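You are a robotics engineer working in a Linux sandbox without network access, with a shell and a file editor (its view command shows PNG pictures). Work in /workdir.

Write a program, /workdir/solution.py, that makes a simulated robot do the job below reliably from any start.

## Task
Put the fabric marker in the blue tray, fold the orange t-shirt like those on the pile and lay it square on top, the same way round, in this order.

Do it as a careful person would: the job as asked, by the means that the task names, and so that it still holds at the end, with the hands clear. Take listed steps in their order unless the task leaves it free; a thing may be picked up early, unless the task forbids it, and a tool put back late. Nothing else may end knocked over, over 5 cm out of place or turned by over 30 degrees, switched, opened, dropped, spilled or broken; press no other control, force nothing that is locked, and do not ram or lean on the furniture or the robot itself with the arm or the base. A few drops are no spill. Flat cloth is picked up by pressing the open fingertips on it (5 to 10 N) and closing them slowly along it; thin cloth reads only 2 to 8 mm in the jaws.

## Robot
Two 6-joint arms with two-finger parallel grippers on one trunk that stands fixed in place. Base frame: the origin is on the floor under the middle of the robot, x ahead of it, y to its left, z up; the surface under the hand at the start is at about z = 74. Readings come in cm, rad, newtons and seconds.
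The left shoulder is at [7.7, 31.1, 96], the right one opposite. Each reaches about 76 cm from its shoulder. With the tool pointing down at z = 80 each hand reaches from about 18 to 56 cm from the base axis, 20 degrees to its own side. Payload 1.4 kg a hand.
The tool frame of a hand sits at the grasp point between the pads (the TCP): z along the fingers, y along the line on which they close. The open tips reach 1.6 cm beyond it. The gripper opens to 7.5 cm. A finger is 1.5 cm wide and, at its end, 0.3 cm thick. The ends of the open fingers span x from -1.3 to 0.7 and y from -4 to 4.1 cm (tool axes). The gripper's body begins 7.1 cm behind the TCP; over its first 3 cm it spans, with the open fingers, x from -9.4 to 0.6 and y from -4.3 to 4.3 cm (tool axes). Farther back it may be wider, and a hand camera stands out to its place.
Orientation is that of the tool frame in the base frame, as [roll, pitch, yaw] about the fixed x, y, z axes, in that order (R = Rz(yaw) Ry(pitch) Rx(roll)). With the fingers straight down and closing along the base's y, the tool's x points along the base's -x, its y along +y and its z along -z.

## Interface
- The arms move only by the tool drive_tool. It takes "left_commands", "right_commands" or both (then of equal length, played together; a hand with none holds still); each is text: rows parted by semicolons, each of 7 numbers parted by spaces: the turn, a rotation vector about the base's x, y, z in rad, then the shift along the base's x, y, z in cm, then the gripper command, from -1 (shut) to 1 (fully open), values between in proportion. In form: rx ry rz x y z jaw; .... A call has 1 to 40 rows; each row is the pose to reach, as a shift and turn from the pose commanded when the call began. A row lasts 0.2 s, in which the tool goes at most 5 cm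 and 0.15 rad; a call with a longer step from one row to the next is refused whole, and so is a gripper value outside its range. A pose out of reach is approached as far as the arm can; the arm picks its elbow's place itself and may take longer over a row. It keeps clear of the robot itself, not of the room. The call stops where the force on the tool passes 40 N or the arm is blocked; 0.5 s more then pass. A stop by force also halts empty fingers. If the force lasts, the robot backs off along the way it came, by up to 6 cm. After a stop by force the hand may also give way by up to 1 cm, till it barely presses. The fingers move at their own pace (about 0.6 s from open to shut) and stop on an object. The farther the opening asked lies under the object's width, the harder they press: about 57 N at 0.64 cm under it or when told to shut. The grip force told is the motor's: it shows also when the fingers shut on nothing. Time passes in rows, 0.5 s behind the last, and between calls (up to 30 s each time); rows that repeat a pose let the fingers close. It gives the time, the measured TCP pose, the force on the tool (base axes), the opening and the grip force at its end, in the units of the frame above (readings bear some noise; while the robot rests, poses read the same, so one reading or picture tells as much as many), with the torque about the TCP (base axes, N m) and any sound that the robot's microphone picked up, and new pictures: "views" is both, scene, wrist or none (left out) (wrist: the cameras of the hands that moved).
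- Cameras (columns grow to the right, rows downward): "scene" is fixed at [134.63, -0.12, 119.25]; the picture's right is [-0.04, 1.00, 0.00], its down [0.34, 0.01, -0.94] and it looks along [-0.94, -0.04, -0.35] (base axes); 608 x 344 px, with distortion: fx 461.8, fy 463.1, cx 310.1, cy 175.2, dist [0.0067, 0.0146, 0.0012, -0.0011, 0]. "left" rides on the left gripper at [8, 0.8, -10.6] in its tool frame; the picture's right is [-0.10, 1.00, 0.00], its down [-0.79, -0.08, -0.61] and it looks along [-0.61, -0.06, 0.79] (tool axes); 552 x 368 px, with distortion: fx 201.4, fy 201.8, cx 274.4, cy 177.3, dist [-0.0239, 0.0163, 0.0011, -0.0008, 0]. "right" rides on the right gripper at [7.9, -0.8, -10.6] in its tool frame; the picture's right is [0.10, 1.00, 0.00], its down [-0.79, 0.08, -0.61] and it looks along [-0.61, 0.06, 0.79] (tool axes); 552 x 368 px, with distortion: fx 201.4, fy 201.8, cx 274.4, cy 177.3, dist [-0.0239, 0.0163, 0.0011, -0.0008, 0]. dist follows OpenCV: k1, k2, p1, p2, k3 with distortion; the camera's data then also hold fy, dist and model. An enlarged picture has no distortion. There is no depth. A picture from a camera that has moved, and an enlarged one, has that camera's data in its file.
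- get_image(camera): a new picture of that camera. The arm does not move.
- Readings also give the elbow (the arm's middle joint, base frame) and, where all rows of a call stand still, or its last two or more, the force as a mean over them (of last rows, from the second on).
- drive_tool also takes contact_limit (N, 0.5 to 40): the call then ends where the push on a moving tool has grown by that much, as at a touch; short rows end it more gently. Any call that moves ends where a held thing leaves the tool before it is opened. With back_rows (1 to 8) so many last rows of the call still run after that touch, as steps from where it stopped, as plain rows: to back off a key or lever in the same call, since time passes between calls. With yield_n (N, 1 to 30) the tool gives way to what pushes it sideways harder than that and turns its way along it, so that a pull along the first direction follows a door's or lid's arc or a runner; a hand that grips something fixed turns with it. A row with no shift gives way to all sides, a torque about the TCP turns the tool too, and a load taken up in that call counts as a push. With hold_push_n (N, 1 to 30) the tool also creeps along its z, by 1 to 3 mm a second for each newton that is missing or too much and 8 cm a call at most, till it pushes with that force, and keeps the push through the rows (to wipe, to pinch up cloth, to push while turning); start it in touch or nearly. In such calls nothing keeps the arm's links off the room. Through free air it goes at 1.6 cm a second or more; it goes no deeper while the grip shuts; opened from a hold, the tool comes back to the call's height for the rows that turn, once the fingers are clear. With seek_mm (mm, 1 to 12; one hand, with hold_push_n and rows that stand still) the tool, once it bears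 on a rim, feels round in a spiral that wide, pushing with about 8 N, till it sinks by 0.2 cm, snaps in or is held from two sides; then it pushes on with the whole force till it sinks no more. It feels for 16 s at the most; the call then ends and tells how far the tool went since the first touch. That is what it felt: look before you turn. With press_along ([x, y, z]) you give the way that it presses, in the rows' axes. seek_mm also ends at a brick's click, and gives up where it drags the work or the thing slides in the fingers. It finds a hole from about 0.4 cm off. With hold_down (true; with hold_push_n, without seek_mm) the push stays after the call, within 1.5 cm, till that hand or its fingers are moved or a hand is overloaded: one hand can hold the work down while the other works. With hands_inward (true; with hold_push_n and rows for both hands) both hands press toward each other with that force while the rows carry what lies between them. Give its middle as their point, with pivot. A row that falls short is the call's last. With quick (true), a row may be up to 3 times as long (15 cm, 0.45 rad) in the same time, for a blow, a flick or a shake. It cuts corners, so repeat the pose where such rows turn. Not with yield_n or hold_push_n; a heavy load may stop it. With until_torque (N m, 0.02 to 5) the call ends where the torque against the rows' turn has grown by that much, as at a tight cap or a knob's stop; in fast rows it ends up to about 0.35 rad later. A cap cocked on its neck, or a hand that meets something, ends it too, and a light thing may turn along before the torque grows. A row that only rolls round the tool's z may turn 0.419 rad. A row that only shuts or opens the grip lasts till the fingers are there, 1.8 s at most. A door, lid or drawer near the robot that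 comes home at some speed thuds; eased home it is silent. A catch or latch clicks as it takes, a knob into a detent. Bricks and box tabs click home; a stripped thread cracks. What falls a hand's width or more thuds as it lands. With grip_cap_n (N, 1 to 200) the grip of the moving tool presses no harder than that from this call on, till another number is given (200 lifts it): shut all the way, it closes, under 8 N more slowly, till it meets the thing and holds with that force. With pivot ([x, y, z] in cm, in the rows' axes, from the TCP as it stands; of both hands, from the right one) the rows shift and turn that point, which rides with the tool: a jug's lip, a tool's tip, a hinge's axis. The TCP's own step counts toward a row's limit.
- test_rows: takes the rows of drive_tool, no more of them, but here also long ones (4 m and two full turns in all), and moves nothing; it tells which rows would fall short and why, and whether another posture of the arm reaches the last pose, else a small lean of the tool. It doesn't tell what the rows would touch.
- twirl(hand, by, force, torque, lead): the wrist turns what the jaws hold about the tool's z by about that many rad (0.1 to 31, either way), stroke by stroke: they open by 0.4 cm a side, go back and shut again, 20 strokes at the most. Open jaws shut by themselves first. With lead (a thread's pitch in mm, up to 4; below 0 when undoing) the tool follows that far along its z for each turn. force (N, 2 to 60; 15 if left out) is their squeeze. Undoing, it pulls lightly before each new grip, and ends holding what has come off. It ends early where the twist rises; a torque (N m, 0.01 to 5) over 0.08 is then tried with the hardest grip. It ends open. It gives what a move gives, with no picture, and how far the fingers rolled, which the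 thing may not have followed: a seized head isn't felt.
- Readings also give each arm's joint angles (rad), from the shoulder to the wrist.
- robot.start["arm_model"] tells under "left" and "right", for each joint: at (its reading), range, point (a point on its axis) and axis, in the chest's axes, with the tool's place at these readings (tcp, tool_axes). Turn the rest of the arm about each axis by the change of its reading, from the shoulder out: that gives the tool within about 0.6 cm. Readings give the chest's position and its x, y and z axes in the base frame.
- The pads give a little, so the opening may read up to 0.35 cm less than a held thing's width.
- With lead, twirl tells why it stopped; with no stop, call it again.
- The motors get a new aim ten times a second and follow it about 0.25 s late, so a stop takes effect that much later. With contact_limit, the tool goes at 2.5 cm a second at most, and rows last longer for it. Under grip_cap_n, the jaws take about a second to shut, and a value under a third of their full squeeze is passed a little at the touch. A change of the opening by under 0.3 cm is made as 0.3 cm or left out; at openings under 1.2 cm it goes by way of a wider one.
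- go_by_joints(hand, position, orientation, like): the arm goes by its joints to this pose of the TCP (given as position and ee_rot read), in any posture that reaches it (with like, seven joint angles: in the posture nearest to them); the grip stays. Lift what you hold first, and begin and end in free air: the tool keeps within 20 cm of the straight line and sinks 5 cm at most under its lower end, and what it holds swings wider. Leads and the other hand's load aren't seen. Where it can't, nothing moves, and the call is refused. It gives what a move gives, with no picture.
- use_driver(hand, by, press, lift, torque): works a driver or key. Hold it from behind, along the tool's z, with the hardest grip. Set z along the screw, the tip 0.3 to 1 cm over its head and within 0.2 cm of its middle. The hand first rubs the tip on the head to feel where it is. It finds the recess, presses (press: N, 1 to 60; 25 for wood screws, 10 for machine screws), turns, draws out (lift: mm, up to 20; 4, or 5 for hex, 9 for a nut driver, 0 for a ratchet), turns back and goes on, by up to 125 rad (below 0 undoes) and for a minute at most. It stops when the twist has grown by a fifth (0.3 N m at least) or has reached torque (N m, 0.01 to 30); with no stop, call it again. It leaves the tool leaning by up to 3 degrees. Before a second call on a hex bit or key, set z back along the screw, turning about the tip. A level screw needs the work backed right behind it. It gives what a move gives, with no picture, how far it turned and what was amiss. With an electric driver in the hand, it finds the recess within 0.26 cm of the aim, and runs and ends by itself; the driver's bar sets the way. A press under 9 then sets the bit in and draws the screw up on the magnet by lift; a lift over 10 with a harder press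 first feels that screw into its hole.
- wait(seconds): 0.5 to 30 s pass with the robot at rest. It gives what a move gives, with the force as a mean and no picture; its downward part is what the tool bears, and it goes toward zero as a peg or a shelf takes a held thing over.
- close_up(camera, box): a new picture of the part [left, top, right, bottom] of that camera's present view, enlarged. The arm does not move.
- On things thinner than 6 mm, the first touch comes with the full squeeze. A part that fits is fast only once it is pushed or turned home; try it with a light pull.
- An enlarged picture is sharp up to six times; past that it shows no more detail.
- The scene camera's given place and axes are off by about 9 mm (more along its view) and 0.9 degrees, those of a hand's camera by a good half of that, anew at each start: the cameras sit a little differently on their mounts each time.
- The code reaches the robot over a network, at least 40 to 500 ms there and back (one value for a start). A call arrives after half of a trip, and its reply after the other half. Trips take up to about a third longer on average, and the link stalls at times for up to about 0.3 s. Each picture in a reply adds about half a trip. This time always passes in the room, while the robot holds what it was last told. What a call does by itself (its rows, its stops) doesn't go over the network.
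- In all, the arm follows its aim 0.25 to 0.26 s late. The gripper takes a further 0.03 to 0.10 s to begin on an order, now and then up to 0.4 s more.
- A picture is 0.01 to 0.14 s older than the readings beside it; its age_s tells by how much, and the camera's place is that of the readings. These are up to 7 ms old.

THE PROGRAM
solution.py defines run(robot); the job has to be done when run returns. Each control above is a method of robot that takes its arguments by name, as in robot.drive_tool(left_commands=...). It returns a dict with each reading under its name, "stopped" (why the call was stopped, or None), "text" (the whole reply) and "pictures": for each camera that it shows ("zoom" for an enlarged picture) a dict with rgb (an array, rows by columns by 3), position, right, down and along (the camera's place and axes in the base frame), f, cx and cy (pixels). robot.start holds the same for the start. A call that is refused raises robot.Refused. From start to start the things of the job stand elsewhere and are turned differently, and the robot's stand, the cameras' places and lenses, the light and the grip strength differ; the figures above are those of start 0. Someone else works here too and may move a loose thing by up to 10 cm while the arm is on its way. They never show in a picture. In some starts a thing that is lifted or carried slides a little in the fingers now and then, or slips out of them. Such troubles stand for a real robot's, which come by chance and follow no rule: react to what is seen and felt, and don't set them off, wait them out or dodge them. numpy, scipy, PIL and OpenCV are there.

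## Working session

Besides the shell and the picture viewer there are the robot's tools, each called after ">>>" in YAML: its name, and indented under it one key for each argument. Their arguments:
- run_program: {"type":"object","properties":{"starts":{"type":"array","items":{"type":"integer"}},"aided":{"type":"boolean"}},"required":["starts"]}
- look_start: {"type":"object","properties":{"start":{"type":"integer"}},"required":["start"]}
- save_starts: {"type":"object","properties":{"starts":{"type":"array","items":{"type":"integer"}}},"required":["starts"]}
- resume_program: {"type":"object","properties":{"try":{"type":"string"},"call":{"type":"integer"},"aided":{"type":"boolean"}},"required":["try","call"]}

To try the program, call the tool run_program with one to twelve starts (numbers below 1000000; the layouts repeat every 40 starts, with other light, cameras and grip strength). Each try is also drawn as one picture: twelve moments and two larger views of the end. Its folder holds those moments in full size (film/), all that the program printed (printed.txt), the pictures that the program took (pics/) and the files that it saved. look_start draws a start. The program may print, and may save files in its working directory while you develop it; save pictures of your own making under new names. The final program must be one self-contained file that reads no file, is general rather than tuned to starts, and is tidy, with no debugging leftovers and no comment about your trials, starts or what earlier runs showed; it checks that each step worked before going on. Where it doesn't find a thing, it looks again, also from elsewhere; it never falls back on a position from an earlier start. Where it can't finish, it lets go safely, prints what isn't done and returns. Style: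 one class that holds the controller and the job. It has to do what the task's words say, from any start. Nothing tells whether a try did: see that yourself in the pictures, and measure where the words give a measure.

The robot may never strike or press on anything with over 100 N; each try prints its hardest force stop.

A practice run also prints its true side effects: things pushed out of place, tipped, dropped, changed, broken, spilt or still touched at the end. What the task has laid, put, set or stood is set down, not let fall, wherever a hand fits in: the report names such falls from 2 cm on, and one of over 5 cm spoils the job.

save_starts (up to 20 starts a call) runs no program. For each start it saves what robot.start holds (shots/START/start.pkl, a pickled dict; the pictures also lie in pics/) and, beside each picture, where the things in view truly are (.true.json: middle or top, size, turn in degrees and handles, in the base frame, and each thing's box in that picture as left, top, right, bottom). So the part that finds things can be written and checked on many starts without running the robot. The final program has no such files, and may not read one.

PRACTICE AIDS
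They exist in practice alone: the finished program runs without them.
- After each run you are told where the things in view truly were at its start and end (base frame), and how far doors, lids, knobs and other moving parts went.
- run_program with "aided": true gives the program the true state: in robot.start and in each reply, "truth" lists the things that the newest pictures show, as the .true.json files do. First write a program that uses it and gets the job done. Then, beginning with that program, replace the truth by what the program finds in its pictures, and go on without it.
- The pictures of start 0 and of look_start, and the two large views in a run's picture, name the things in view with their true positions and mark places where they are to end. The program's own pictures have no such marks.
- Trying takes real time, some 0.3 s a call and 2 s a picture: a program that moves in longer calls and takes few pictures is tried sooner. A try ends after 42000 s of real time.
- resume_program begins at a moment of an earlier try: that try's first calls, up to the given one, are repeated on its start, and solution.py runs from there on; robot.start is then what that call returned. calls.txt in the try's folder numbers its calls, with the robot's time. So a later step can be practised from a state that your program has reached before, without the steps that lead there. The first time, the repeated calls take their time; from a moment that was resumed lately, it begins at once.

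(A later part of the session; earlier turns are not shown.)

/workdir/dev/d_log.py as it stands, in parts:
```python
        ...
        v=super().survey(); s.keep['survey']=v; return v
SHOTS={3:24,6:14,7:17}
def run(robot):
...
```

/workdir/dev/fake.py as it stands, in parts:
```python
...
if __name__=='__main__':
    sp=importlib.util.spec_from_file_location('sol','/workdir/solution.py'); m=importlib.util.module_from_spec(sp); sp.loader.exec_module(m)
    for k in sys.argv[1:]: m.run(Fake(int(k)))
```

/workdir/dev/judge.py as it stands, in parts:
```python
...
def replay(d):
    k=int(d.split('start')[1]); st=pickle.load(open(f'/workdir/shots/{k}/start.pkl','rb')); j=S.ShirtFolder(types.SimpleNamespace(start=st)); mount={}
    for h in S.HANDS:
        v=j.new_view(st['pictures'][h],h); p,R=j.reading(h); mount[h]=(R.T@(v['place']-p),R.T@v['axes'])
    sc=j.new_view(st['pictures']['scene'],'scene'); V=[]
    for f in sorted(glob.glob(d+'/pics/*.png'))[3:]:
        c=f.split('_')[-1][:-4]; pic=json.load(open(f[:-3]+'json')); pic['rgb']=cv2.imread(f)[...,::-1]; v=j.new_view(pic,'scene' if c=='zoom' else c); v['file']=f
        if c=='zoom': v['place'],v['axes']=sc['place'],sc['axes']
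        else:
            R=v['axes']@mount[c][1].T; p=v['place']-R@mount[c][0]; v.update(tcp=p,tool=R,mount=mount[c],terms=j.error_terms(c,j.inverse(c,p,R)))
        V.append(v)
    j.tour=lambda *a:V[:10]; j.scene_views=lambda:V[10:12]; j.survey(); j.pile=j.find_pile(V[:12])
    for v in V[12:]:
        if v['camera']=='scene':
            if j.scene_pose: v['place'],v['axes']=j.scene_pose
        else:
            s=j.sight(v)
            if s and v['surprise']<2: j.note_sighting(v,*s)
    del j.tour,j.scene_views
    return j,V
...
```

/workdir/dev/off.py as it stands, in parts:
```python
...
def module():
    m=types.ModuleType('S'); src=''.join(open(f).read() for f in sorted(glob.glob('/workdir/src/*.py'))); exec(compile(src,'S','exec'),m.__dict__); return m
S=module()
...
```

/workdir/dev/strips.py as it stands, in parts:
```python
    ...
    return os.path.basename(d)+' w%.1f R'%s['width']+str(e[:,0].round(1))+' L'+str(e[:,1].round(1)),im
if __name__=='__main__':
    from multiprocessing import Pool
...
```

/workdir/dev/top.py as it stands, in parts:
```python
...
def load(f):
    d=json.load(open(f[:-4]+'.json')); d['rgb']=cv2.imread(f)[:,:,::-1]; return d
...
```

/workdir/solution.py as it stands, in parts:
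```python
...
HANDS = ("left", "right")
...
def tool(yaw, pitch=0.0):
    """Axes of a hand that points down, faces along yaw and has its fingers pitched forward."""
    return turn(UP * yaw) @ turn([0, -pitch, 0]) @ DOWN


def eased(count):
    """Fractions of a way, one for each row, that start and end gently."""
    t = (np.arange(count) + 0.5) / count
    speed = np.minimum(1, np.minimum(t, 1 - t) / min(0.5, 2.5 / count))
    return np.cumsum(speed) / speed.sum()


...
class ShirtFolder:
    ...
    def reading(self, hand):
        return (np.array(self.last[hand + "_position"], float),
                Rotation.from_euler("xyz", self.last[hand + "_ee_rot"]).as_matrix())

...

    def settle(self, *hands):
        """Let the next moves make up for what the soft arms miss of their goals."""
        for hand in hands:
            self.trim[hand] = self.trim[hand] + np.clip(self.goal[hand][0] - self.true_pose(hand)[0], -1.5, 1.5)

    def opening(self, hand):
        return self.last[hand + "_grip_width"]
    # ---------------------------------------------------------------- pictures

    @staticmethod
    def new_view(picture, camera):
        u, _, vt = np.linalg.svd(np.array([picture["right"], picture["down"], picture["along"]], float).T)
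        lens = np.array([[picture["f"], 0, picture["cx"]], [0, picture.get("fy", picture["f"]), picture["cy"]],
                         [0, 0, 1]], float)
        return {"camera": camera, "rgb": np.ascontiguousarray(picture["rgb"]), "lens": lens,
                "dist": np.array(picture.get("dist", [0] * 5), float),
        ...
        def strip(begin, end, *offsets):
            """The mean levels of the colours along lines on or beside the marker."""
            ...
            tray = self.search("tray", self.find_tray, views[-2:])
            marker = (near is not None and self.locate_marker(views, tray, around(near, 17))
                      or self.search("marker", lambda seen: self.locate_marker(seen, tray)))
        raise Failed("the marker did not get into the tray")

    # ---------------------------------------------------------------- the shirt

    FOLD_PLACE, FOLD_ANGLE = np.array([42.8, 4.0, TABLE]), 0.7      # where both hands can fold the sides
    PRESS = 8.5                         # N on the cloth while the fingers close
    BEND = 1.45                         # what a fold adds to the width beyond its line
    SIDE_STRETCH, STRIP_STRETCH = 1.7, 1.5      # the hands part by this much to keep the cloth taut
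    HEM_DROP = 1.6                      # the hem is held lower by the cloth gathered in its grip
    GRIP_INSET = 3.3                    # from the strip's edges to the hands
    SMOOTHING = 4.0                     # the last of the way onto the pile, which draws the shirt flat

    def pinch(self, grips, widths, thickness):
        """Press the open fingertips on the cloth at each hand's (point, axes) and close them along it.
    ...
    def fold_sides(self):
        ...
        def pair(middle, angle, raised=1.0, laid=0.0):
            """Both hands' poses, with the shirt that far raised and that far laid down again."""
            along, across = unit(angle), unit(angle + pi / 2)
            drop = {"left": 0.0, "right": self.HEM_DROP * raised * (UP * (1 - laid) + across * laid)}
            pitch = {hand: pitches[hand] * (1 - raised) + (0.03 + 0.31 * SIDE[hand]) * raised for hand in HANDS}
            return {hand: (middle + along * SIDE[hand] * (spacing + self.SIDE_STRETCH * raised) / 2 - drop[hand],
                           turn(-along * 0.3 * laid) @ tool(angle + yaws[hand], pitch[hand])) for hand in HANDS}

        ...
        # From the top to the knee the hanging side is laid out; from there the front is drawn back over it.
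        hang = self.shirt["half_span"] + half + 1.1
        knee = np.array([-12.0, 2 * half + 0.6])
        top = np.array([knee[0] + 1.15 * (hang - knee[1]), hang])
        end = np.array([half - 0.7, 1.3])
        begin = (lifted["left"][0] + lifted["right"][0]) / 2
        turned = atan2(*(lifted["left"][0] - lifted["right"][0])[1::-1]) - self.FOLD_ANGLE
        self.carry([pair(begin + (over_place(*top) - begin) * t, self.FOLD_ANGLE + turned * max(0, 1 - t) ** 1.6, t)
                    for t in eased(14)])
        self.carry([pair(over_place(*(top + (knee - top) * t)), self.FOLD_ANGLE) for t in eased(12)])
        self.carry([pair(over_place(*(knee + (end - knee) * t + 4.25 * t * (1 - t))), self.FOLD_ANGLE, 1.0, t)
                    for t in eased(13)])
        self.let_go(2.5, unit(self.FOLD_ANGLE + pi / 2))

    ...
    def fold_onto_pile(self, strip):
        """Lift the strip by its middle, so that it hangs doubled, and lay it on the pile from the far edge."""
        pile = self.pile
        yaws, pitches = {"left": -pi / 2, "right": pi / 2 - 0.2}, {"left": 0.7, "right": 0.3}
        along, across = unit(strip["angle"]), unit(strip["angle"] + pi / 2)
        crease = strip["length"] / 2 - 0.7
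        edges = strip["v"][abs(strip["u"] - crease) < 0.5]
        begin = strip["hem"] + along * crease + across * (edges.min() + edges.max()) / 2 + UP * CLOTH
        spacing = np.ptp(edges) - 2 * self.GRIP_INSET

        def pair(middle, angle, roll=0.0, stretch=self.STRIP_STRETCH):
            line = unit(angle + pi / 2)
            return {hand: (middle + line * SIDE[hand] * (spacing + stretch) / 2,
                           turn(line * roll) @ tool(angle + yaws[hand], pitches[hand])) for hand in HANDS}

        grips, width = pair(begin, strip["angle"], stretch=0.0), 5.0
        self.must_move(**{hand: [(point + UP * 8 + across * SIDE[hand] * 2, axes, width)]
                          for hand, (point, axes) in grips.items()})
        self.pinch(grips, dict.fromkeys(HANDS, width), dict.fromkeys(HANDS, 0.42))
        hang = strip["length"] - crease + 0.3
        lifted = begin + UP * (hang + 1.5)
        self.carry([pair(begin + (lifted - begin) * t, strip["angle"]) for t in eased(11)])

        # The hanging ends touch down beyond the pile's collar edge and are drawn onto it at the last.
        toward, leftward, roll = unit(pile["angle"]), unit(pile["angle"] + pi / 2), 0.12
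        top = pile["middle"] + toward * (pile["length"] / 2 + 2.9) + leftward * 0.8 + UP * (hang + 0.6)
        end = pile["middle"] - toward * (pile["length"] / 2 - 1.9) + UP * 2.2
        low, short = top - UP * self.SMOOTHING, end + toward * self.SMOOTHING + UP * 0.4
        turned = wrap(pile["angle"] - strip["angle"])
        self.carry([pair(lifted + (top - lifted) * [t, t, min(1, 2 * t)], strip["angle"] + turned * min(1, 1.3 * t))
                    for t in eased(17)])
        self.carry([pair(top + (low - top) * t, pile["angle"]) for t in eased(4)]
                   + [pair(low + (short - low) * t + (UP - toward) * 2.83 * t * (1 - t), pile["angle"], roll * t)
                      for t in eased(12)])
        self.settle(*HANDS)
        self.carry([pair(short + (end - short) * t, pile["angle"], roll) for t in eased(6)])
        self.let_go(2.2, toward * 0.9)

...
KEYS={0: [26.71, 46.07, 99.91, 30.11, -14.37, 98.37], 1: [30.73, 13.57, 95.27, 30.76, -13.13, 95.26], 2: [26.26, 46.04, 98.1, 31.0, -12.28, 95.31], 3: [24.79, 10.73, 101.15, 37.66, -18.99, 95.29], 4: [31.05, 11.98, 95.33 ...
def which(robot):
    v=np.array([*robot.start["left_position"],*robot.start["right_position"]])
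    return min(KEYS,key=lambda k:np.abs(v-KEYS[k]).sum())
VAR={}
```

View /workdir/pics/a.png

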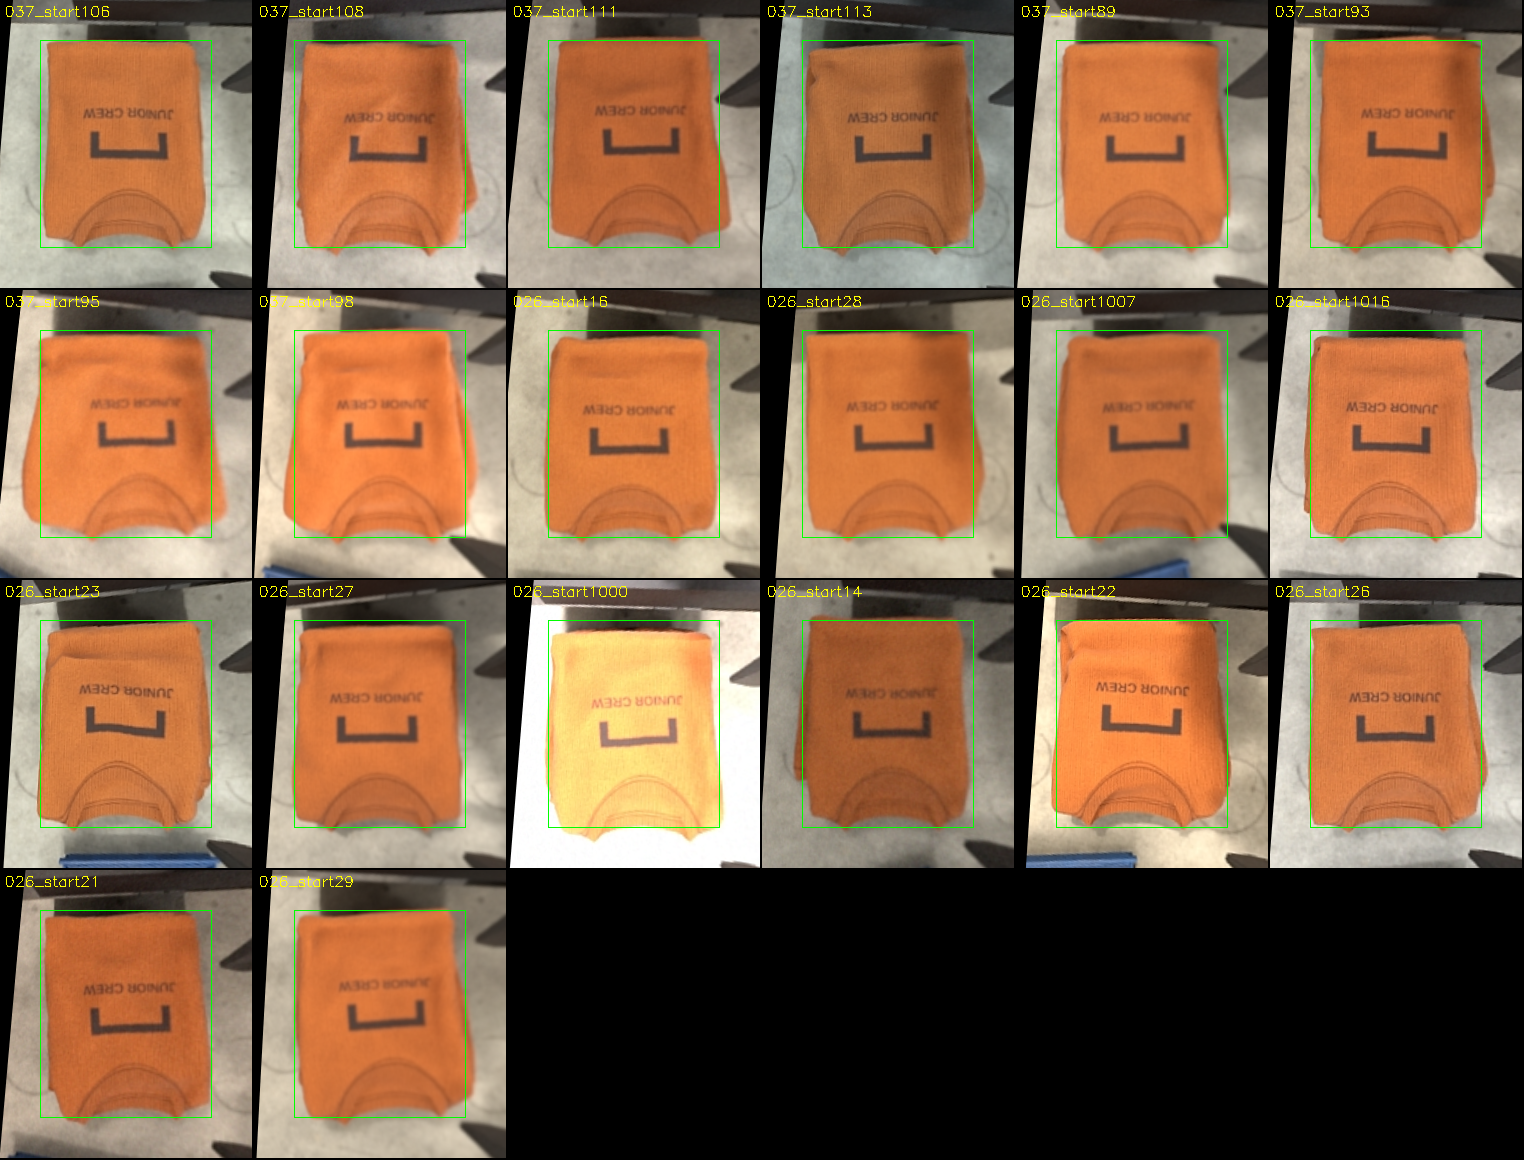

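>>> save_starts:
  starts: [200,201,202,203,204,205,206,207,208,209,210,211]

```text
shots/200: start.pkl, pics/000_scene.true.json, pics/000_right.true.json, pics/000_left.true.json
shots/201: start.pkl, pics/000_scene.true.json, pics/000_right.true.json, pics/000_left.true.json
shots/202: start.pkl, pics/000_scene.true.json, pics/000_right.true.json, pics/000_left.true.json
shots/203: start.pkl, pics/000_scene.true.json, pics/000_right.true.json, pics/000_left.true.json
shots/204: start.pkl, pics/000_scene.true.json, pics/000_right.true.json, pics/000_left.true.json
shots/205: start.pkl, pics/000_scene.true.json, pics/000_right.true.json, pics/000_left.true.json
shots/206: start.pkl, pics/000_scene.true.json, pics/000_right.true.json, pics/000_left.true.json
shots/207: start.pkl, pics/000_scene.true.json, pics/000_right.true.json, pics/000_left.true.json
shots/208: start.pkl, pics/000_scene.true.json, pics/000_right.true.json, pics/000_left.true.json
shots/209: start.pkl, pics/000_scene.true.json, pics/000_right.true.json, pics/000_left.true.json
shots/210: start.pkl, pics/000_scene.true.json, pics/000_right.true.json, pics/000_left.true.json
shots/211: start.pkl, pics/000_scene.true.json, pics/000_right.true.json, pics/000_left.true.json
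```

```bash
cd /workdir; cat > dev/mkpb.py <<'E'
"""mkpb.py : dev build whose fold takes parameters from VAR, keyed by the start's readings"""
import pickle,sys,glob,numpy as np
def build(variants,extra=''):
    src=''.join(open(f).read() for f in sorted(glob.glob('/workdir/src/*.py')))
    def sub(a,b):
        nonlocal src
        assert src.count(a)==1,a
        src=src.replace(a,b)
    sub('    PRESS = 8.5 ','    SLOW1=SLOW2=1.0; TOE=0.0; START=2.9; CROSS=0.7; SHIFT=0.8\n    PRESS = 8.5 ')
    sub('for t in eased(14)])','for t in eased(int(14*self.SLOW1))])')
    sub('self.FOLD_ANGLE) for t in eased(12)])','self.FOLD_ANGLE) for t in eased(int(12*self.SLOW1))])')
    sub('for t in eased(13)])','for t in eased(int(13*self.SLOW1))])')
    sub('/ 2 - 0.7\n        edges','/ 2 - self.CROSS\n        edges')
    sub('stretch=self.STRIP_STRETCH):','stretch=self.STRIP_STRETCH, toe=0.0):')
    sub('tool(angle + yaws[hand], pitches[hand])) for hand in HANDS}\n\n        grips','tool(angle + yaws[hand], pitches[hand]+toe*self.TOE)) for hand in HANDS}\n\n        grips')
    sub('* t, strip["angle"]) for t in eased(11)])','* t, strip["angle"], toe=t) for t in eased(int(11*self.SLOW2))])')
    sub('/ 2 + 2.9) + leftward * 0.8','/ 2 + self.START) + leftward * self.SHIFT')
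    sub('turned * min(1, 1.3 * t))','turned * min(1, 1.3 * t), toe=1)')
    sub('''pile["angle"]) for t in eased(4)]
                   + [pair(''','''pile["angle"], toe=1) for t in eased(int(4*self.SLOW2))]
                   + [pair(low,pile["angle"],toe=1)]*(3*(self.SLOW2>1)) + [pair(''')
    sub('''pile["angle"], roll * t)
                      for t in eased(12)])''','''pile["angle"], roll * t, toe=np.clip((0.8-t)/0.35,0,1))
                      for t in eased(int(12*self.SLOW2))])''')
    keys={}
    for k in variants:
        st=pickle.load(open(f'/workdir/shots/{k}/start.pkl','rb')); keys[k]=[*st['left_position'],*st['right_position'],*st['pictures']['scene']['position']]
    tail=f"\nKEYS={ {k:[float(x) for x in v] for k,v in keys.items()} }\nVAR={variants}\n"+'''def which(robot):
    s=robot.start; v=np.array([*s["left_position"],*s["right_position"],*s["pictures"]["scene"]["position"]])
    return min(KEYS,key=lambda k:np.abs(v-KEYS[k]).sum())
'''
    log=open('/workdir/dev/d_log.py').read().replace('SHOTS={3:24,6:14,7:17}','SHOTS={}')
    open('/workdir/solution.py','w').write(src+log+extra+tail); compile(src+log+extra+tail,'s','exec')
def pb(starts,sign=1):
    g=np.array([1,1,-1,1,1,1,-1,-1,-1,1,-1]); M=np.array([np.roll(g,i) for i in range(11)]+[-np.ones(11,int)])*sign
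    F=[(dict(SLOW1=1.0),dict(SLOW1=1.8)),(dict(SLOW2=1.0,SHIFT=0.6),dict(SLOW2=1.8,SHIFT=0.3)),(dict(SMOOTHING=4.0,START=2.9),dict(SMOOTHING=5.5,START=3.4)),
       (dict(TOE=0.0),dict(TOE=0.25)),(dict(GRIP_INSET=2.8),dict(GRIP_INSET=3.7)),(dict(CROSS=0.7),dict(CROSS=1.4)),(dict(BEND=1.35),dict(BEND=1.7)),(dict(STRIP_STRETCH=1.0),dict(STRIP_STRETCH=1.8))]
    return {k:{a:b for f,m in zip(F,row) for a,b in f[int(m>0)].items()} for k,row in zip(starts,M)}
if __name__=='__main__':
    a=int(sys.argv[1]); build(pb(list(range(a,a+12)),int(sys.argv[2])))
E
echo
```

```text
(no output)
```

```bash
cd /workdir; sed -i 's/GRIP_INSET=3.7/GRIP_INSET=3.5/; s/GRIP_INSET=2.8/GRIP_INSET=2.7/' dev/mkpb.py; python3 dev/mkpb.py 200 1 && tail -5 solution.py | cut -c1-400
```

```text
KEYS={200: [26.62, 46.24, 95.2, 29.99, -14.48, 100.94, 136.61, -9.86, 109.33], 201: [29.64, 15.91, 97.51, 36.09, -16.09, 95.27, 128.8, 80.38, 141.47], 202: [26.12, 46.23, 100.6, 35.45, -17.43, 95.29, 128.98, -23.5, 126.7], 203: [30.42, 13.78, 99.39, 31.25, -11.57, 95.34, 126.23, -20.64, 125.98], 204: [25.99, 7.94, 99.64, 31.07, -12.3, 95.29, 128.48, -20.95, 119.58], 205: [26.49, 46.15, 100.77, 25.
VAR={200: {'SLOW1': 1.8, 'SLOW2': 1.8, 'SHIFT': 0.3, 'SMOOTHING': 4.0, 'START': 2.9, 'TOE': 0.25, 'GRIP_INSET': 3.5, 'CROSS': 1.4, 'BEND': 1.35, 'STRIP_STRETCH': 1.0}, 201: {'SLOW1': 1.0, 'SLOW2': 1.8, 'SHIFT': 0.3, 'SMOOTHING': 5.5, 'START': 3.4, 'TOE': 0.0, 'GRIP_INSET': 3.5, 'CROSS': 1.4, 'BEND': 1.7, 'STRIP_STRETCH': 1.0}, 202: {'SLOW1': 1.8, 'SLOW2': 1.0, 'SHIFT': 0.6, 'SMOOTHING': 5.5, 'STAR
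def which(robot):
    s=robot.start; v=np.array([*s["left_position"],*s["right_position"],*s["pictures"]["scene"]["position"]])
    return min(KEYS,key=lambda k:np.abs(v-KEYS[k]).sum())
```

>>> run_program:
  starts: [200,201,202,203,204,205,206,207,208,209,210,211]
  aided: true

```text
start 200: the program ran to its end; ended at 198 s after 85 calls; force stops 0; side effects: none; picture: runs/039_start200/film.png
truly, at the start (base frame, cm): fabric marker middle [50.5, 30.7, 74.8], turned 8.0 degrees; orange t-shirt middle [42.8, 1.0, 74.2], its own corners (two of the hem, then the upper outer ends) [[18.5, 16.0, 74.2], [20.9, -17.2, 74.2], [56.0, -23.3, 74.3], [52.5, 27.0, 74.3]], the middle of its top edge [63.1, 2.5, 74.2], 100% lying open; folded orange t-shirt middle [30.0, -32.4, 79.2], turned -89.0 degrees; folded orange t-shirt middle [30.1, -32.3, 77.1], turned -88.0 degrees; folded orange t-shirt middle [30.6, -33.0, 75.0], turned -90.0 degrees
truly, at the end (base frame, cm): fabric marker middle [62.8, -37.5, 75.2], turned -70.0 degrees; blue tray top [63.6, -37.5, 74.4], turned -72.0 degrees; orange t-shirt middle [29.9, -32.6, 81.5], its own corners (two of the hem, then the upper outer ends) [[37.5, -26.5, 80.5], [37.0, -34.8, 80.9], [35.5, -31.9, 81.2], [37.5, -36.6, 81.8]], the middle of its top edge [42.1, -32.4, 79.5], 29% lying open; folded orange t-shirt middle [30.0, -32.4, 79.2], turned -89.0 degrees; folded orange t-shirt middle [30.1, -32.3, 77.1], turned -88.0 degrees; folded orange t-shirt middle [30.6, -33.0, 75.0], turned -90.0 degrees
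Done: the marker is in the tray and the t-shirt lies folded on the pile.

start 201: the program ran to its end; ended at 210 s after 89 calls; force stops 0; side effects: none; picture: runs/039_start201/film.png
truly, at the start (base frame, cm): fabric marker middle [49.9, 38.8, 74.8], turned -33.0 degrees; blue tray top [62.7, -36.3, 74.4], turned -77.0 degrees; orange t-shirt middle [42.8, 1.0, 74.2], its own corners (two of the hem, then the upper outer ends) [[18.5, 16.0, 74.2], [20.9, -17.2, 74.2], [56.0, -23.3, 74.3], [52.5, 27.0, 74.3]], the middle of its top edge [63.1, 2.5, 74.2], 100% lying open; folded orange t-shirt middle [31.1, -35.8, 79.2], turned -91.0 degrees; folded orange t-shirt middle [31.0, -35.8, 77.1], turned -90.0 degrees; folded orange t-shirt middle [31.5, -36.6, 75.0], turned -93.0 degrees; blue tray middle [62.7, -36.3, 75.5], turned -77.0 degrees
truly, at the end (base frame, cm): fabric marker middle [61.6, -36.4, 75.2], turned -74.0 degrees; blue tray top [62.6, -36.4, 74.4], turned -77.0 degrees; orange t-shirt middle [30.6, -35.6, 81.6], its own corners (two of the hem, then the upper outer ends) [[39.3, -30.4, 80.6], [37.8, -45.9, 81.5], [36.3, -35.8, 80.7], [37.5, -40.8, 81.4]], the middle of its top edge [42.8, -34.7, 80.2], 29% lying open; folded orange t-shirt middle [31.1, -35.8, 79.2], turned -91.0 degrees; folded orange t-shirt middle [31.0, -35.8, 77.1], turned -90.0 degrees; folded orange t-shirt middle [31.5, -36.6, 75.0], turned -93.0 degrees
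Done: the marker is in the tray and the t-shirt lies folded on the pile.

start 202: the program ran to its end; ended at 204 s after 85 calls; force stops 0; side effects: none; picture: runs/039_start202/film.png
truly, at the start (base frame, cm): fabric marker middle [55.5, 35.6, 74.8], turned -27.0 degrees; blue tray top [64.5, -37.2, 74.4], turned -93.0 degrees; orange t-shirt middle [42.8, 1.0, 74.2], its own corners (two of the hem, then the upper outer ends) [[18.5, 16.0, 74.2], [20.9, -17.2, 74.2], [56.0, -23.3, 74.3], [52.5, 27.0, 74.3]], the middle of its top edge [63.1, 2.5, 74.2], 100% lying open; folded orange t-shirt middle [31.5, -37.2, 79.2], turned -84.0 degrees; folded orange t-shirt middle [31.6, -36.7, 77.1], turned -83.0 degrees; folded orange t-shirt middle [32.3, -37.3, 75.0], turned -85.0 degrees; blue tray middle [64.5, -37.2, 75.5], turned -93.0 degrees
truly, at the end (base frame, cm): fabric marker middle [63.6, -37.3, 75.2], turned -92.0 degrees; blue tray top [64.3, -37.1, 74.4], turned -94.0 degrees; orange t-shirt middle [31.1, -38.1, 81.9], its own corners (two of the hem, then the upper outer ends) [[37.3, -35.7, 81.1], [38.4, -41.7, 81.0], [37.0, -32.2, 80.7], [37.4, -43.8, 82.5]], the middle of its top edge [43.1, -37.5, 80.3], 27% lying open; folded orange t-shirt middle [31.5, -37.2, 79.2], turned -84.0 degrees; folded orange t-shirt middle [31.6, -36.7, 77.1], turned -83.0 degrees; folded orange t-shirt middle [32.3, -37.3, 75.0], turned -85.0 degrees
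Done: the marker is in the tray and the t-shirt lies folded on the pile.

start 203: the program ran to its end; ended at 225 s after 95 calls; force stops 0; side effects: none; picture: runs/039_start203/film.png
truly, at the start (base frame, cm): fabric marker middle [37.6, 32.4, 74.8], turned 11.0 degrees; blue tray top [60.4, -40.7, 74.4], turned -66.0 degrees; orange t-shirt middle [42.8, 1.0, 74.2], its own corners (two of the hem, then the upper outer ends) [[18.5, 16.0, 74.2], [20.9, -17.2, 74.2], [56.0, -23.3, 74.3], [52.5, 27.0, 74.3]], the middle of its top edge [63.1, 2.5, 74.2], 100% lying open; folded orange t-shirt middle [30.8, -32.2, 79.2], turned -92.0 degrees; folded orange t-shirt middle [30.7, -32.3, 77.1], turned -91.0 degrees; folded orange t-shirt middle [31.2, -33.1, 75.0], turned -93.0 degrees
truly, at the end (base frame, cm): fabric marker middle [59.8, -40.9, 75.2], turned -65.0 degrees; blue tray top [60.5, -40.7, 74.4], turned -66.0 degrees; orange t-shirt middle [29.3, -31.8, 81.7], its own corners (two of the hem, then the upper outer ends) [[33.3, -24.9, 80.8], [38.7, -39.4, 81.5], [39.6, -37.6, 80.9], [33.0, -34.8, 81.1]], the middle of its top edge [38.0, -26.3, 80.4], 28% lying open; folded orange t-shirt middle [30.8, -32.2, 79.2], turned -92.0 degrees; folded orange t-shirt middle [30.6, -32.3, 77.1], turned -91.0 degrees; folded orange t-shirt middle [31.2, -33.1, 75.0], turned -93.0 degrees; blue tray middle [60.5, -40.7, 75.5], turned -66.0 degrees
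Not done: folding the t-shirt neatly onto the pile, since the collar is not in the middle on top.

start 204: the program ran to its end; ended at 170 s after 85 calls; force stops 0; side effects: none; picture: runs/039_start204/film.png
truly, at the start (base frame, cm): fabric marker middle [40.2, 27.3, 74.8], turned -10.0 degrees; blue tray top [61.3, -39.5, 74.4], turned -55.0 degrees; orange t-shirt middle [42.8, 1.0, 74.2], its own corners (two of the hem, then the upper outer ends) [[18.5, 16.0, 74.2], [20.9, -17.2, 74.2], [56.0, -23.3, 74.3], [52.5, 27.0, 74.3]], the middle of its top edge [63.1, 2.5, 74.2], 100% lying open; folded orange t-shirt middle [29.1, -36.6, 79.2], turned -90.0 degrees; folded orange t-shirt middle [29.2, -36.5, 77.1], turned -89.0 degrees; folded orange t-shirt middle [29.6, -37.3, 75.0], turned -91.0 degrees
truly, at the end (base frame, cm): fabric marker middle [60.2, -39.4, 75.2], turned -54.0 degrees; blue tray top [61.3, -39.5, 74.4], turned -55.0 degrees; orange t-shirt middle [28.6, -36.8, 81.7], its own corners (two of the hem, then the upper outer ends) [[37.4, -32.0, 80.6], [36.3, -42.8, 80.5], [35.1, -38.8, 80.4], [34.2, -43.2, 83.3]], the middle of its top edge [40.5, -36.8, 80.3], 28% lying open; folded orange t-shirt middle [29.1, -36.6, 79.2], turned -90.0 degrees; folded orange t-shirt middle [29.2, -36.5, 77.1], turned -89.0 degrees; folded orange t-shirt middle [29.6, -37.3, 75.0], turned -91.0 degrees
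Done: the marker is in the tray and the t-shirt lies folded on the pile.

start 205: the program ran to its end; ended at 175 s after 85 calls; force stops 0; side effects: none; picture: runs/039_start205/film.png
truly, at the start (base frame, cm): fabric marker middle [56.3, 31.7, 74.8], turned 10.0 degrees; blue tray top [54.4, -35.8, 74.4], turned -96.0 degrees; orange t-shirt middle [42.8, 1.0, 74.2], its own corners (two of the hem, then the upper outer ends) [[18.5, 16.0, 74.2], [20.9, -17.2, 74.2], [56.0, -23.3, 74.3], [52.5, 27.0, 74.3]], the middle of its top edge [63.1, 2.5, 74.2], 100% lying open; folded orange t-shirt middle [31.1, -32.0, 79.2], turned -95.0 degrees; folded orange t-shirt middle [31.0, -32.2, 77.1], turned -94.0 degrees; folded orange t-shirt middle [31.5, -33.0, 75.0], turned -96.0 degrees
truly, at the end (base frame, cm): fabric marker middle [53.6, -36.0, 75.2], turned -95.0 degrees; blue tray top [54.5, -35.8, 74.4], turned -96.0 degrees; orange t-shirt middle [31.2, -31.4, 81.6], its own corners (two of the hem, then the upper outer ends) [[37.7, -28.7, 80.6], [38.0, -34.6, 80.9], [36.4, -32.2, 80.8], [38.6, -36.8, 82.2]], the middle of its top edge [43.0, -31.9, 80.0], 28% lying open; folded orange t-shirt middle [31.1, -32.0, 79.2], turned -95.0 degrees; folded orange t-shirt middle [31.0, -32.2, 77.1], turned -94.0 degrees; folded orange t-shirt middle [31.5, -33.0, 75.0], turned -96.0 degrees; blue tray middle [54.5, -35.8, 75.5], turned -96.0 degrees
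Done: the marker is in the tray and the t-shirt lies folded on the pile.

start 206: the program ran to its end; ended at 197 s after 85 calls; force stops 0; side effects: none; picture: runs/039_start206/film.png
truly, at the start (base frame, cm): fabric marker middle [55.0, 37.9, 74.8], turned -49.0 degrees; blue tray top [57.6, -39.4, 74.4], turned -72.0 degrees; orange t-shirt middle [42.8, 1.0, 74.2], its own corners (two of the hem, then the upper outer ends) [[18.5, 16.0, 74.2], [20.9, -17.2, 74.2], [56.0, -23.3, 74.3], [52.5, 27.0, 74.3]], the middle of its top edge [63.1, 2.5, 74.2], 100% lying open; folded orange t-shirt middle [31.5, -35.1, 79.2], turned -85.0 degrees; folded orange t-shirt middle [31.6, -34.7, 77.1], turned -84.0 degrees; folded orange t-shirt middle [32.3, -35.4, 75.0], turned -87.0 degrees; blue tray middle [57.6, -39.4, 75.5], turned -72.0 degrees
truly, at the end (base frame, cm): fabric marker middle [56.7, -39.4, 75.2], turned -70.0 degrees; blue tray top [57.6, -39.4, 74.4], turned -72.0 degrees; orange t-shirt middle [30.6, -34.8, 81.7], its own corners (two of the hem, then the upper outer ends) [[39.8, -29.6, 81.3], [40.6, -37.9, 81.1], [34.9, -32.2, 82.0], [35.4, -39.4, 81.8]], the middle of its top edge [41.7, -33.7, 80.4], 26% lying open; folded orange t-shirt middle [31.5, -35.1, 79.2], turned -85.0 degrees; folded orange t-shirt middle [31.6, -34.7, 77.1], turned -84.0 degrees; folded orange t-shirt middle [32.3, -35.4, 75.0], turned -87.0 degrees; blue tray middle [57.6, -39.4, 75.5], turned -72.0 degrees
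Done: the marker is in the tray and the t-shirt lies folded on the pile.

start 207: the program ran to its end; ended at 197 s after 85 calls; force stops 0; side effects: none; picture: runs/039_start207/film.png
truly, at the start (base frame, cm): fabric marker middle [61.0, 31.8, 74.8], turned -33.0 degrees; blue tray top [53.6, -39.7, 74.4], turned -76.0 degrees; orange t-shirt middle [42.8, 1.0, 74.2], its own corners (two of the hem, then the upper outer ends) [[18.5, 16.0, 74.2], [20.9, -17.2, 74.2], [56.0, -23.3, 74.3], [52.5, 27.0, 74.3]], the middle of its top edge [63.1, 2.5, 74.2], 100% lying open; folded orange t-shirt middle [30.1, -36.8, 79.2], turned -92.0 degrees; folded orange t-shirt middle [30.0, -36.9, 77.1], turned -91.0 degrees; folded orange t-shirt middle [30.5, -37.7, 75.0], turned -94.0 degrees
truly, at the end (base frame, cm): fabric marker middle [52.6, -39.7, 75.2], turned -76.0 degrees; blue tray top [53.5, -39.7, 74.4], turned -76.0 degrees; orange t-shirt middle [29.8, -37.4, 81.7], its own corners (two of the hem, then the upper outer ends) [[38.3, -28.5, 80.4], [37.7, -42.9, 81.2], [37.3, -36.0, 80.3], [37.7, -39.8, 80.6]], the middle of its top edge [41.3, -38.9, 80.4], 31% lying open; folded orange t-shirt middle [30.1, -36.8, 79.2], turned -92.0 degrees; folded orange t-shirt middle [30.0, -36.9, 77.1], turned -91.0 degrees; folded orange t-shirt middle [30.5, -37.7, 75.0], turned -94.0 degrees; blue tray middle [53.5, -39.7, 75.5], turned -76.0 degrees
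Done: the marker is in the tray and the t-shirt lies folded on the pile.

start 208: the program ran to its end; ended at 211 s after 85 calls; force stops 0; side effects: none; picture: runs/039_start208/film.png
truly, at the start (base frame, cm): fabric marker middle [53.9, 35.7, 74.8], turned -42.0 degrees; blue tray top [55.3, -37.1, 74.4], turned -104.0 degrees; orange t-shirt middle [42.8, 1.0, 74.2], its own corners (two of the hem, then the upper outer ends) [[18.5, 16.0, 74.2], [20.9, -17.2, 74.2], [56.0, -23.3, 74.3], [52.5, 27.0, 74.3]], the middle of its top edge [63.1, 2.5, 74.2], 100% lying open; folded orange t-shirt middle [30.1, -33.3, 79.2], turned -87.0 degrees; folded orange t-shirt middle [30.2, -33.0, 77.1], turned -86.0 degrees; folded orange t-shirt middle [30.9, -33.8, 75.0], turned -89.0 degrees; blue tray middle [55.3, -37.1, 75.5], turned -104.0 degrees
truly, at the end (base frame, cm): fabric marker middle [54.6, -37.3, 75.2], turned 75.0 degrees; orange t-shirt middle [29.6, -33.7, 81.6], its own corners (two of the hem, then the upper outer ends) [[39.8, -27.6, 80.7], [38.4, -40.9, 80.9], [35.9, -33.2, 81.3], [34.2, -39.1, 82.9]], the middle of its top edge [40.8, -32.0, 80.4], 28% lying open; folded orange t-shirt middle [30.1, -33.3, 79.2], turned -87.0 degrees; folded orange t-shirt middle [30.2, -33.0, 77.1], turned -86.0 degrees; folded orange t-shirt middle [30.9, -33.8, 75.0], turned -89.0 degrees; blue tray middle [55.3, -37.1, 75.5], turned -104.0 degrees
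Done: the marker is in the tray and the t-shirt lies folded on the pile.

start 209: the program ran to its end; ended at 188 s after 85 calls; force stops 0; side effects: none; picture: runs/039_start209/film.png
truly, at the start (base frame, cm): fabric marker middle [50.4, 38.8, 74.8], turned 4.0 degrees; blue tray top [59.5, -38.0, 74.4], turned -80.0 degrees; orange t-shirt middle [42.8, 1.0, 74.2], its own corners (two of the hem, then the upper outer ends) [[18.5, 16.0, 74.2], [20.9, -17.2, 74.2], [56.0, -23.3, 74.3], [52.5, 27.0, 74.3]], the middle of its top edge [63.1, 2.5, 74.2], 100% lying open; folded orange t-shirt middle [31.0, -32.7, 79.2], turned -87.0 degrees; folded orange t-shirt middle [31.1, -32.4, 77.1], turned -85.0 degrees; folded orange t-shirt middle [31.8, -33.1, 75.0], turned -88.0 degrees
truly, at the end (base frame, cm): fabric marker middle [58.0, -39.0, 75.2], turned -79.0 degrees; blue tray top [59.2, -38.1, 74.4], turned -80.0 degrees; orange t-shirt middle [30.6, -33.2, 81.5], its own corners (two of the hem, then the upper outer ends) [[39.3, -24.3, 80.5], [38.0, -38.8, 80.7], [36.3, -31.2, 80.4], [36.2, -38.2, 81.7]], the middle of its top edge [42.6, -29.4, 80.3], 31% lying open; folded orange t-shirt middle [31.0, -32.7, 79.2], turned -87.0 degrees; folded orange t-shirt middle [31.1, -32.4, 77.1], turned -86.0 degrees; folded orange t-shirt middle [31.8, -33.1, 75.0], turned -88.0 degrees; blue tray middle [59.2, -38.1, 75.5], turned -80.0 degrees
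Done: the marker is in the tray and the t-shirt lies folded on the pile.

start 210: the program ran to its end; ended at 201 s after 89 calls; force stops 0; side effects: none; picture: runs/039_start210/film.png
truly, at the start (base frame, cm): fabric marker middle [48.8, 39.6, 74.8], turned 10.0 degrees; blue tray top [57.0, -36.5, 74.4], turned -124.0 degrees; orange t-shirt middle [42.8, 1.0, 74.2], its own corners (two of the hem, then the upper outer ends) [[18.5, 16.0, 74.2], [20.9, -17.2, 74.2], [56.0, -23.3, 74.3], [52.5, 27.0, 74.3]], the middle of its top edge [63.1, 2.5, 74.2], 100% lying open; folded orange t-shirt middle [30.6, -34.4, 79.2], turned -95.0 degrees; folded orange t-shirt middle [30.5, -34.7, 77.1], turned -94.0 degrees; folded orange t-shirt middle [31.0, -35.5, 75.0], turned -97.0 degrees
truly, at the end (base frame, cm): fabric marker middle [56.6, -36.9, 75.2], turned 55.0 degrees; blue tray top [57.0, -36.5, 74.4], turned -124.0 degrees; orange t-shirt middle [29.9, -34.4, 81.7], its own corners (two of the hem, then the upper outer ends) [[39.6, -31.7, 81.2], [39.0, -38.4, 81.5], [35.7, -33.7, 81.1], [33.2, -41.8, 82.9]], the middle of its top edge [41.1, -34.9, 80.4], 26% lying open; folded orange t-shirt middle [30.6, -34.4, 79.2], turned -95.0 degrees; folded orange t-shirt middle [30.5, -34.7, 77.1], turned -94.0 degrees; folded orange t-shirt middle [31.0, -35.5, 75.0], turned -97.0 degrees; blue tray middle [57.0, -36.5, 75.5], turned -124.0 degrees
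Done: the marker is in the tray and the t-shirt lies folded on the pile.

start 211: the program ran to its end; ended at 216 s after 85 calls; force stops 0; side effects: none; picture: runs/039_start211/film.png
truly, at the start (base frame, cm): fabric marker middle [40.9, 34.7, 74.8], turned -9.0 degrees; blue tray top [52.5, -34.7, 74.4], turned -92.0 degrees; orange t-shirt middle [42.8, 1.0, 74.2], its own corners (two of the hem, then the upper outer ends) [[18.5, 16.0, 74.2], [20.9, -17.2, 74.2], [56.0, -23.3, 74.3], [52.5, 27.0, 74.3]], the middle of its top edge [63.1, 2.5, 74.2], 100% lying open; folded orange t-shirt middle [31.5, -32.6, 79.2], turned -95.0 degrees; folded orange t-shirt middle [31.4, -33.0, 77.1], turned -94.0 degrees; folded orange t-shirt middle [31.9, -33.8, 75.0], turned -97.0 degrees; blue tray middle [52.5, -34.7, 75.5], turned -92.0 degrees
truly, at the end (base frame, cm): fabric marker middle [52.0, -35.3, 75.2], turned -90.0 degrees; blue tray top [52.5, -34.7, 74.4], turned -92.0 degrees; orange t-shirt middle [31.1, -32.9, 81.6], its own corners (two of the hem, then the upper outer ends) [[40.9, -27.9, 80.5], [40.5, -37.7, 81.3], [37.1, -32.1, 81.4], [35.7, -39.2, 82.7]], the middle of its top edge [42.1, -32.7, 80.5], 27% lying open; folded orange t-shirt middle [31.5, -32.7, 79.2], turned -95.0 degrees; folded orange t-shirt middle [31.4, -33.0, 77.1], turned -94.0 degrees; folded orange t-shirt middle [31.9, -33.8, 75.0], turned -97.0 degrees; blue tray middle [52.5, -34.7, 75.5], turned -92.0 degrees
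Done: the marker is in the tray and the t-shirt lies folded on the pile.
```

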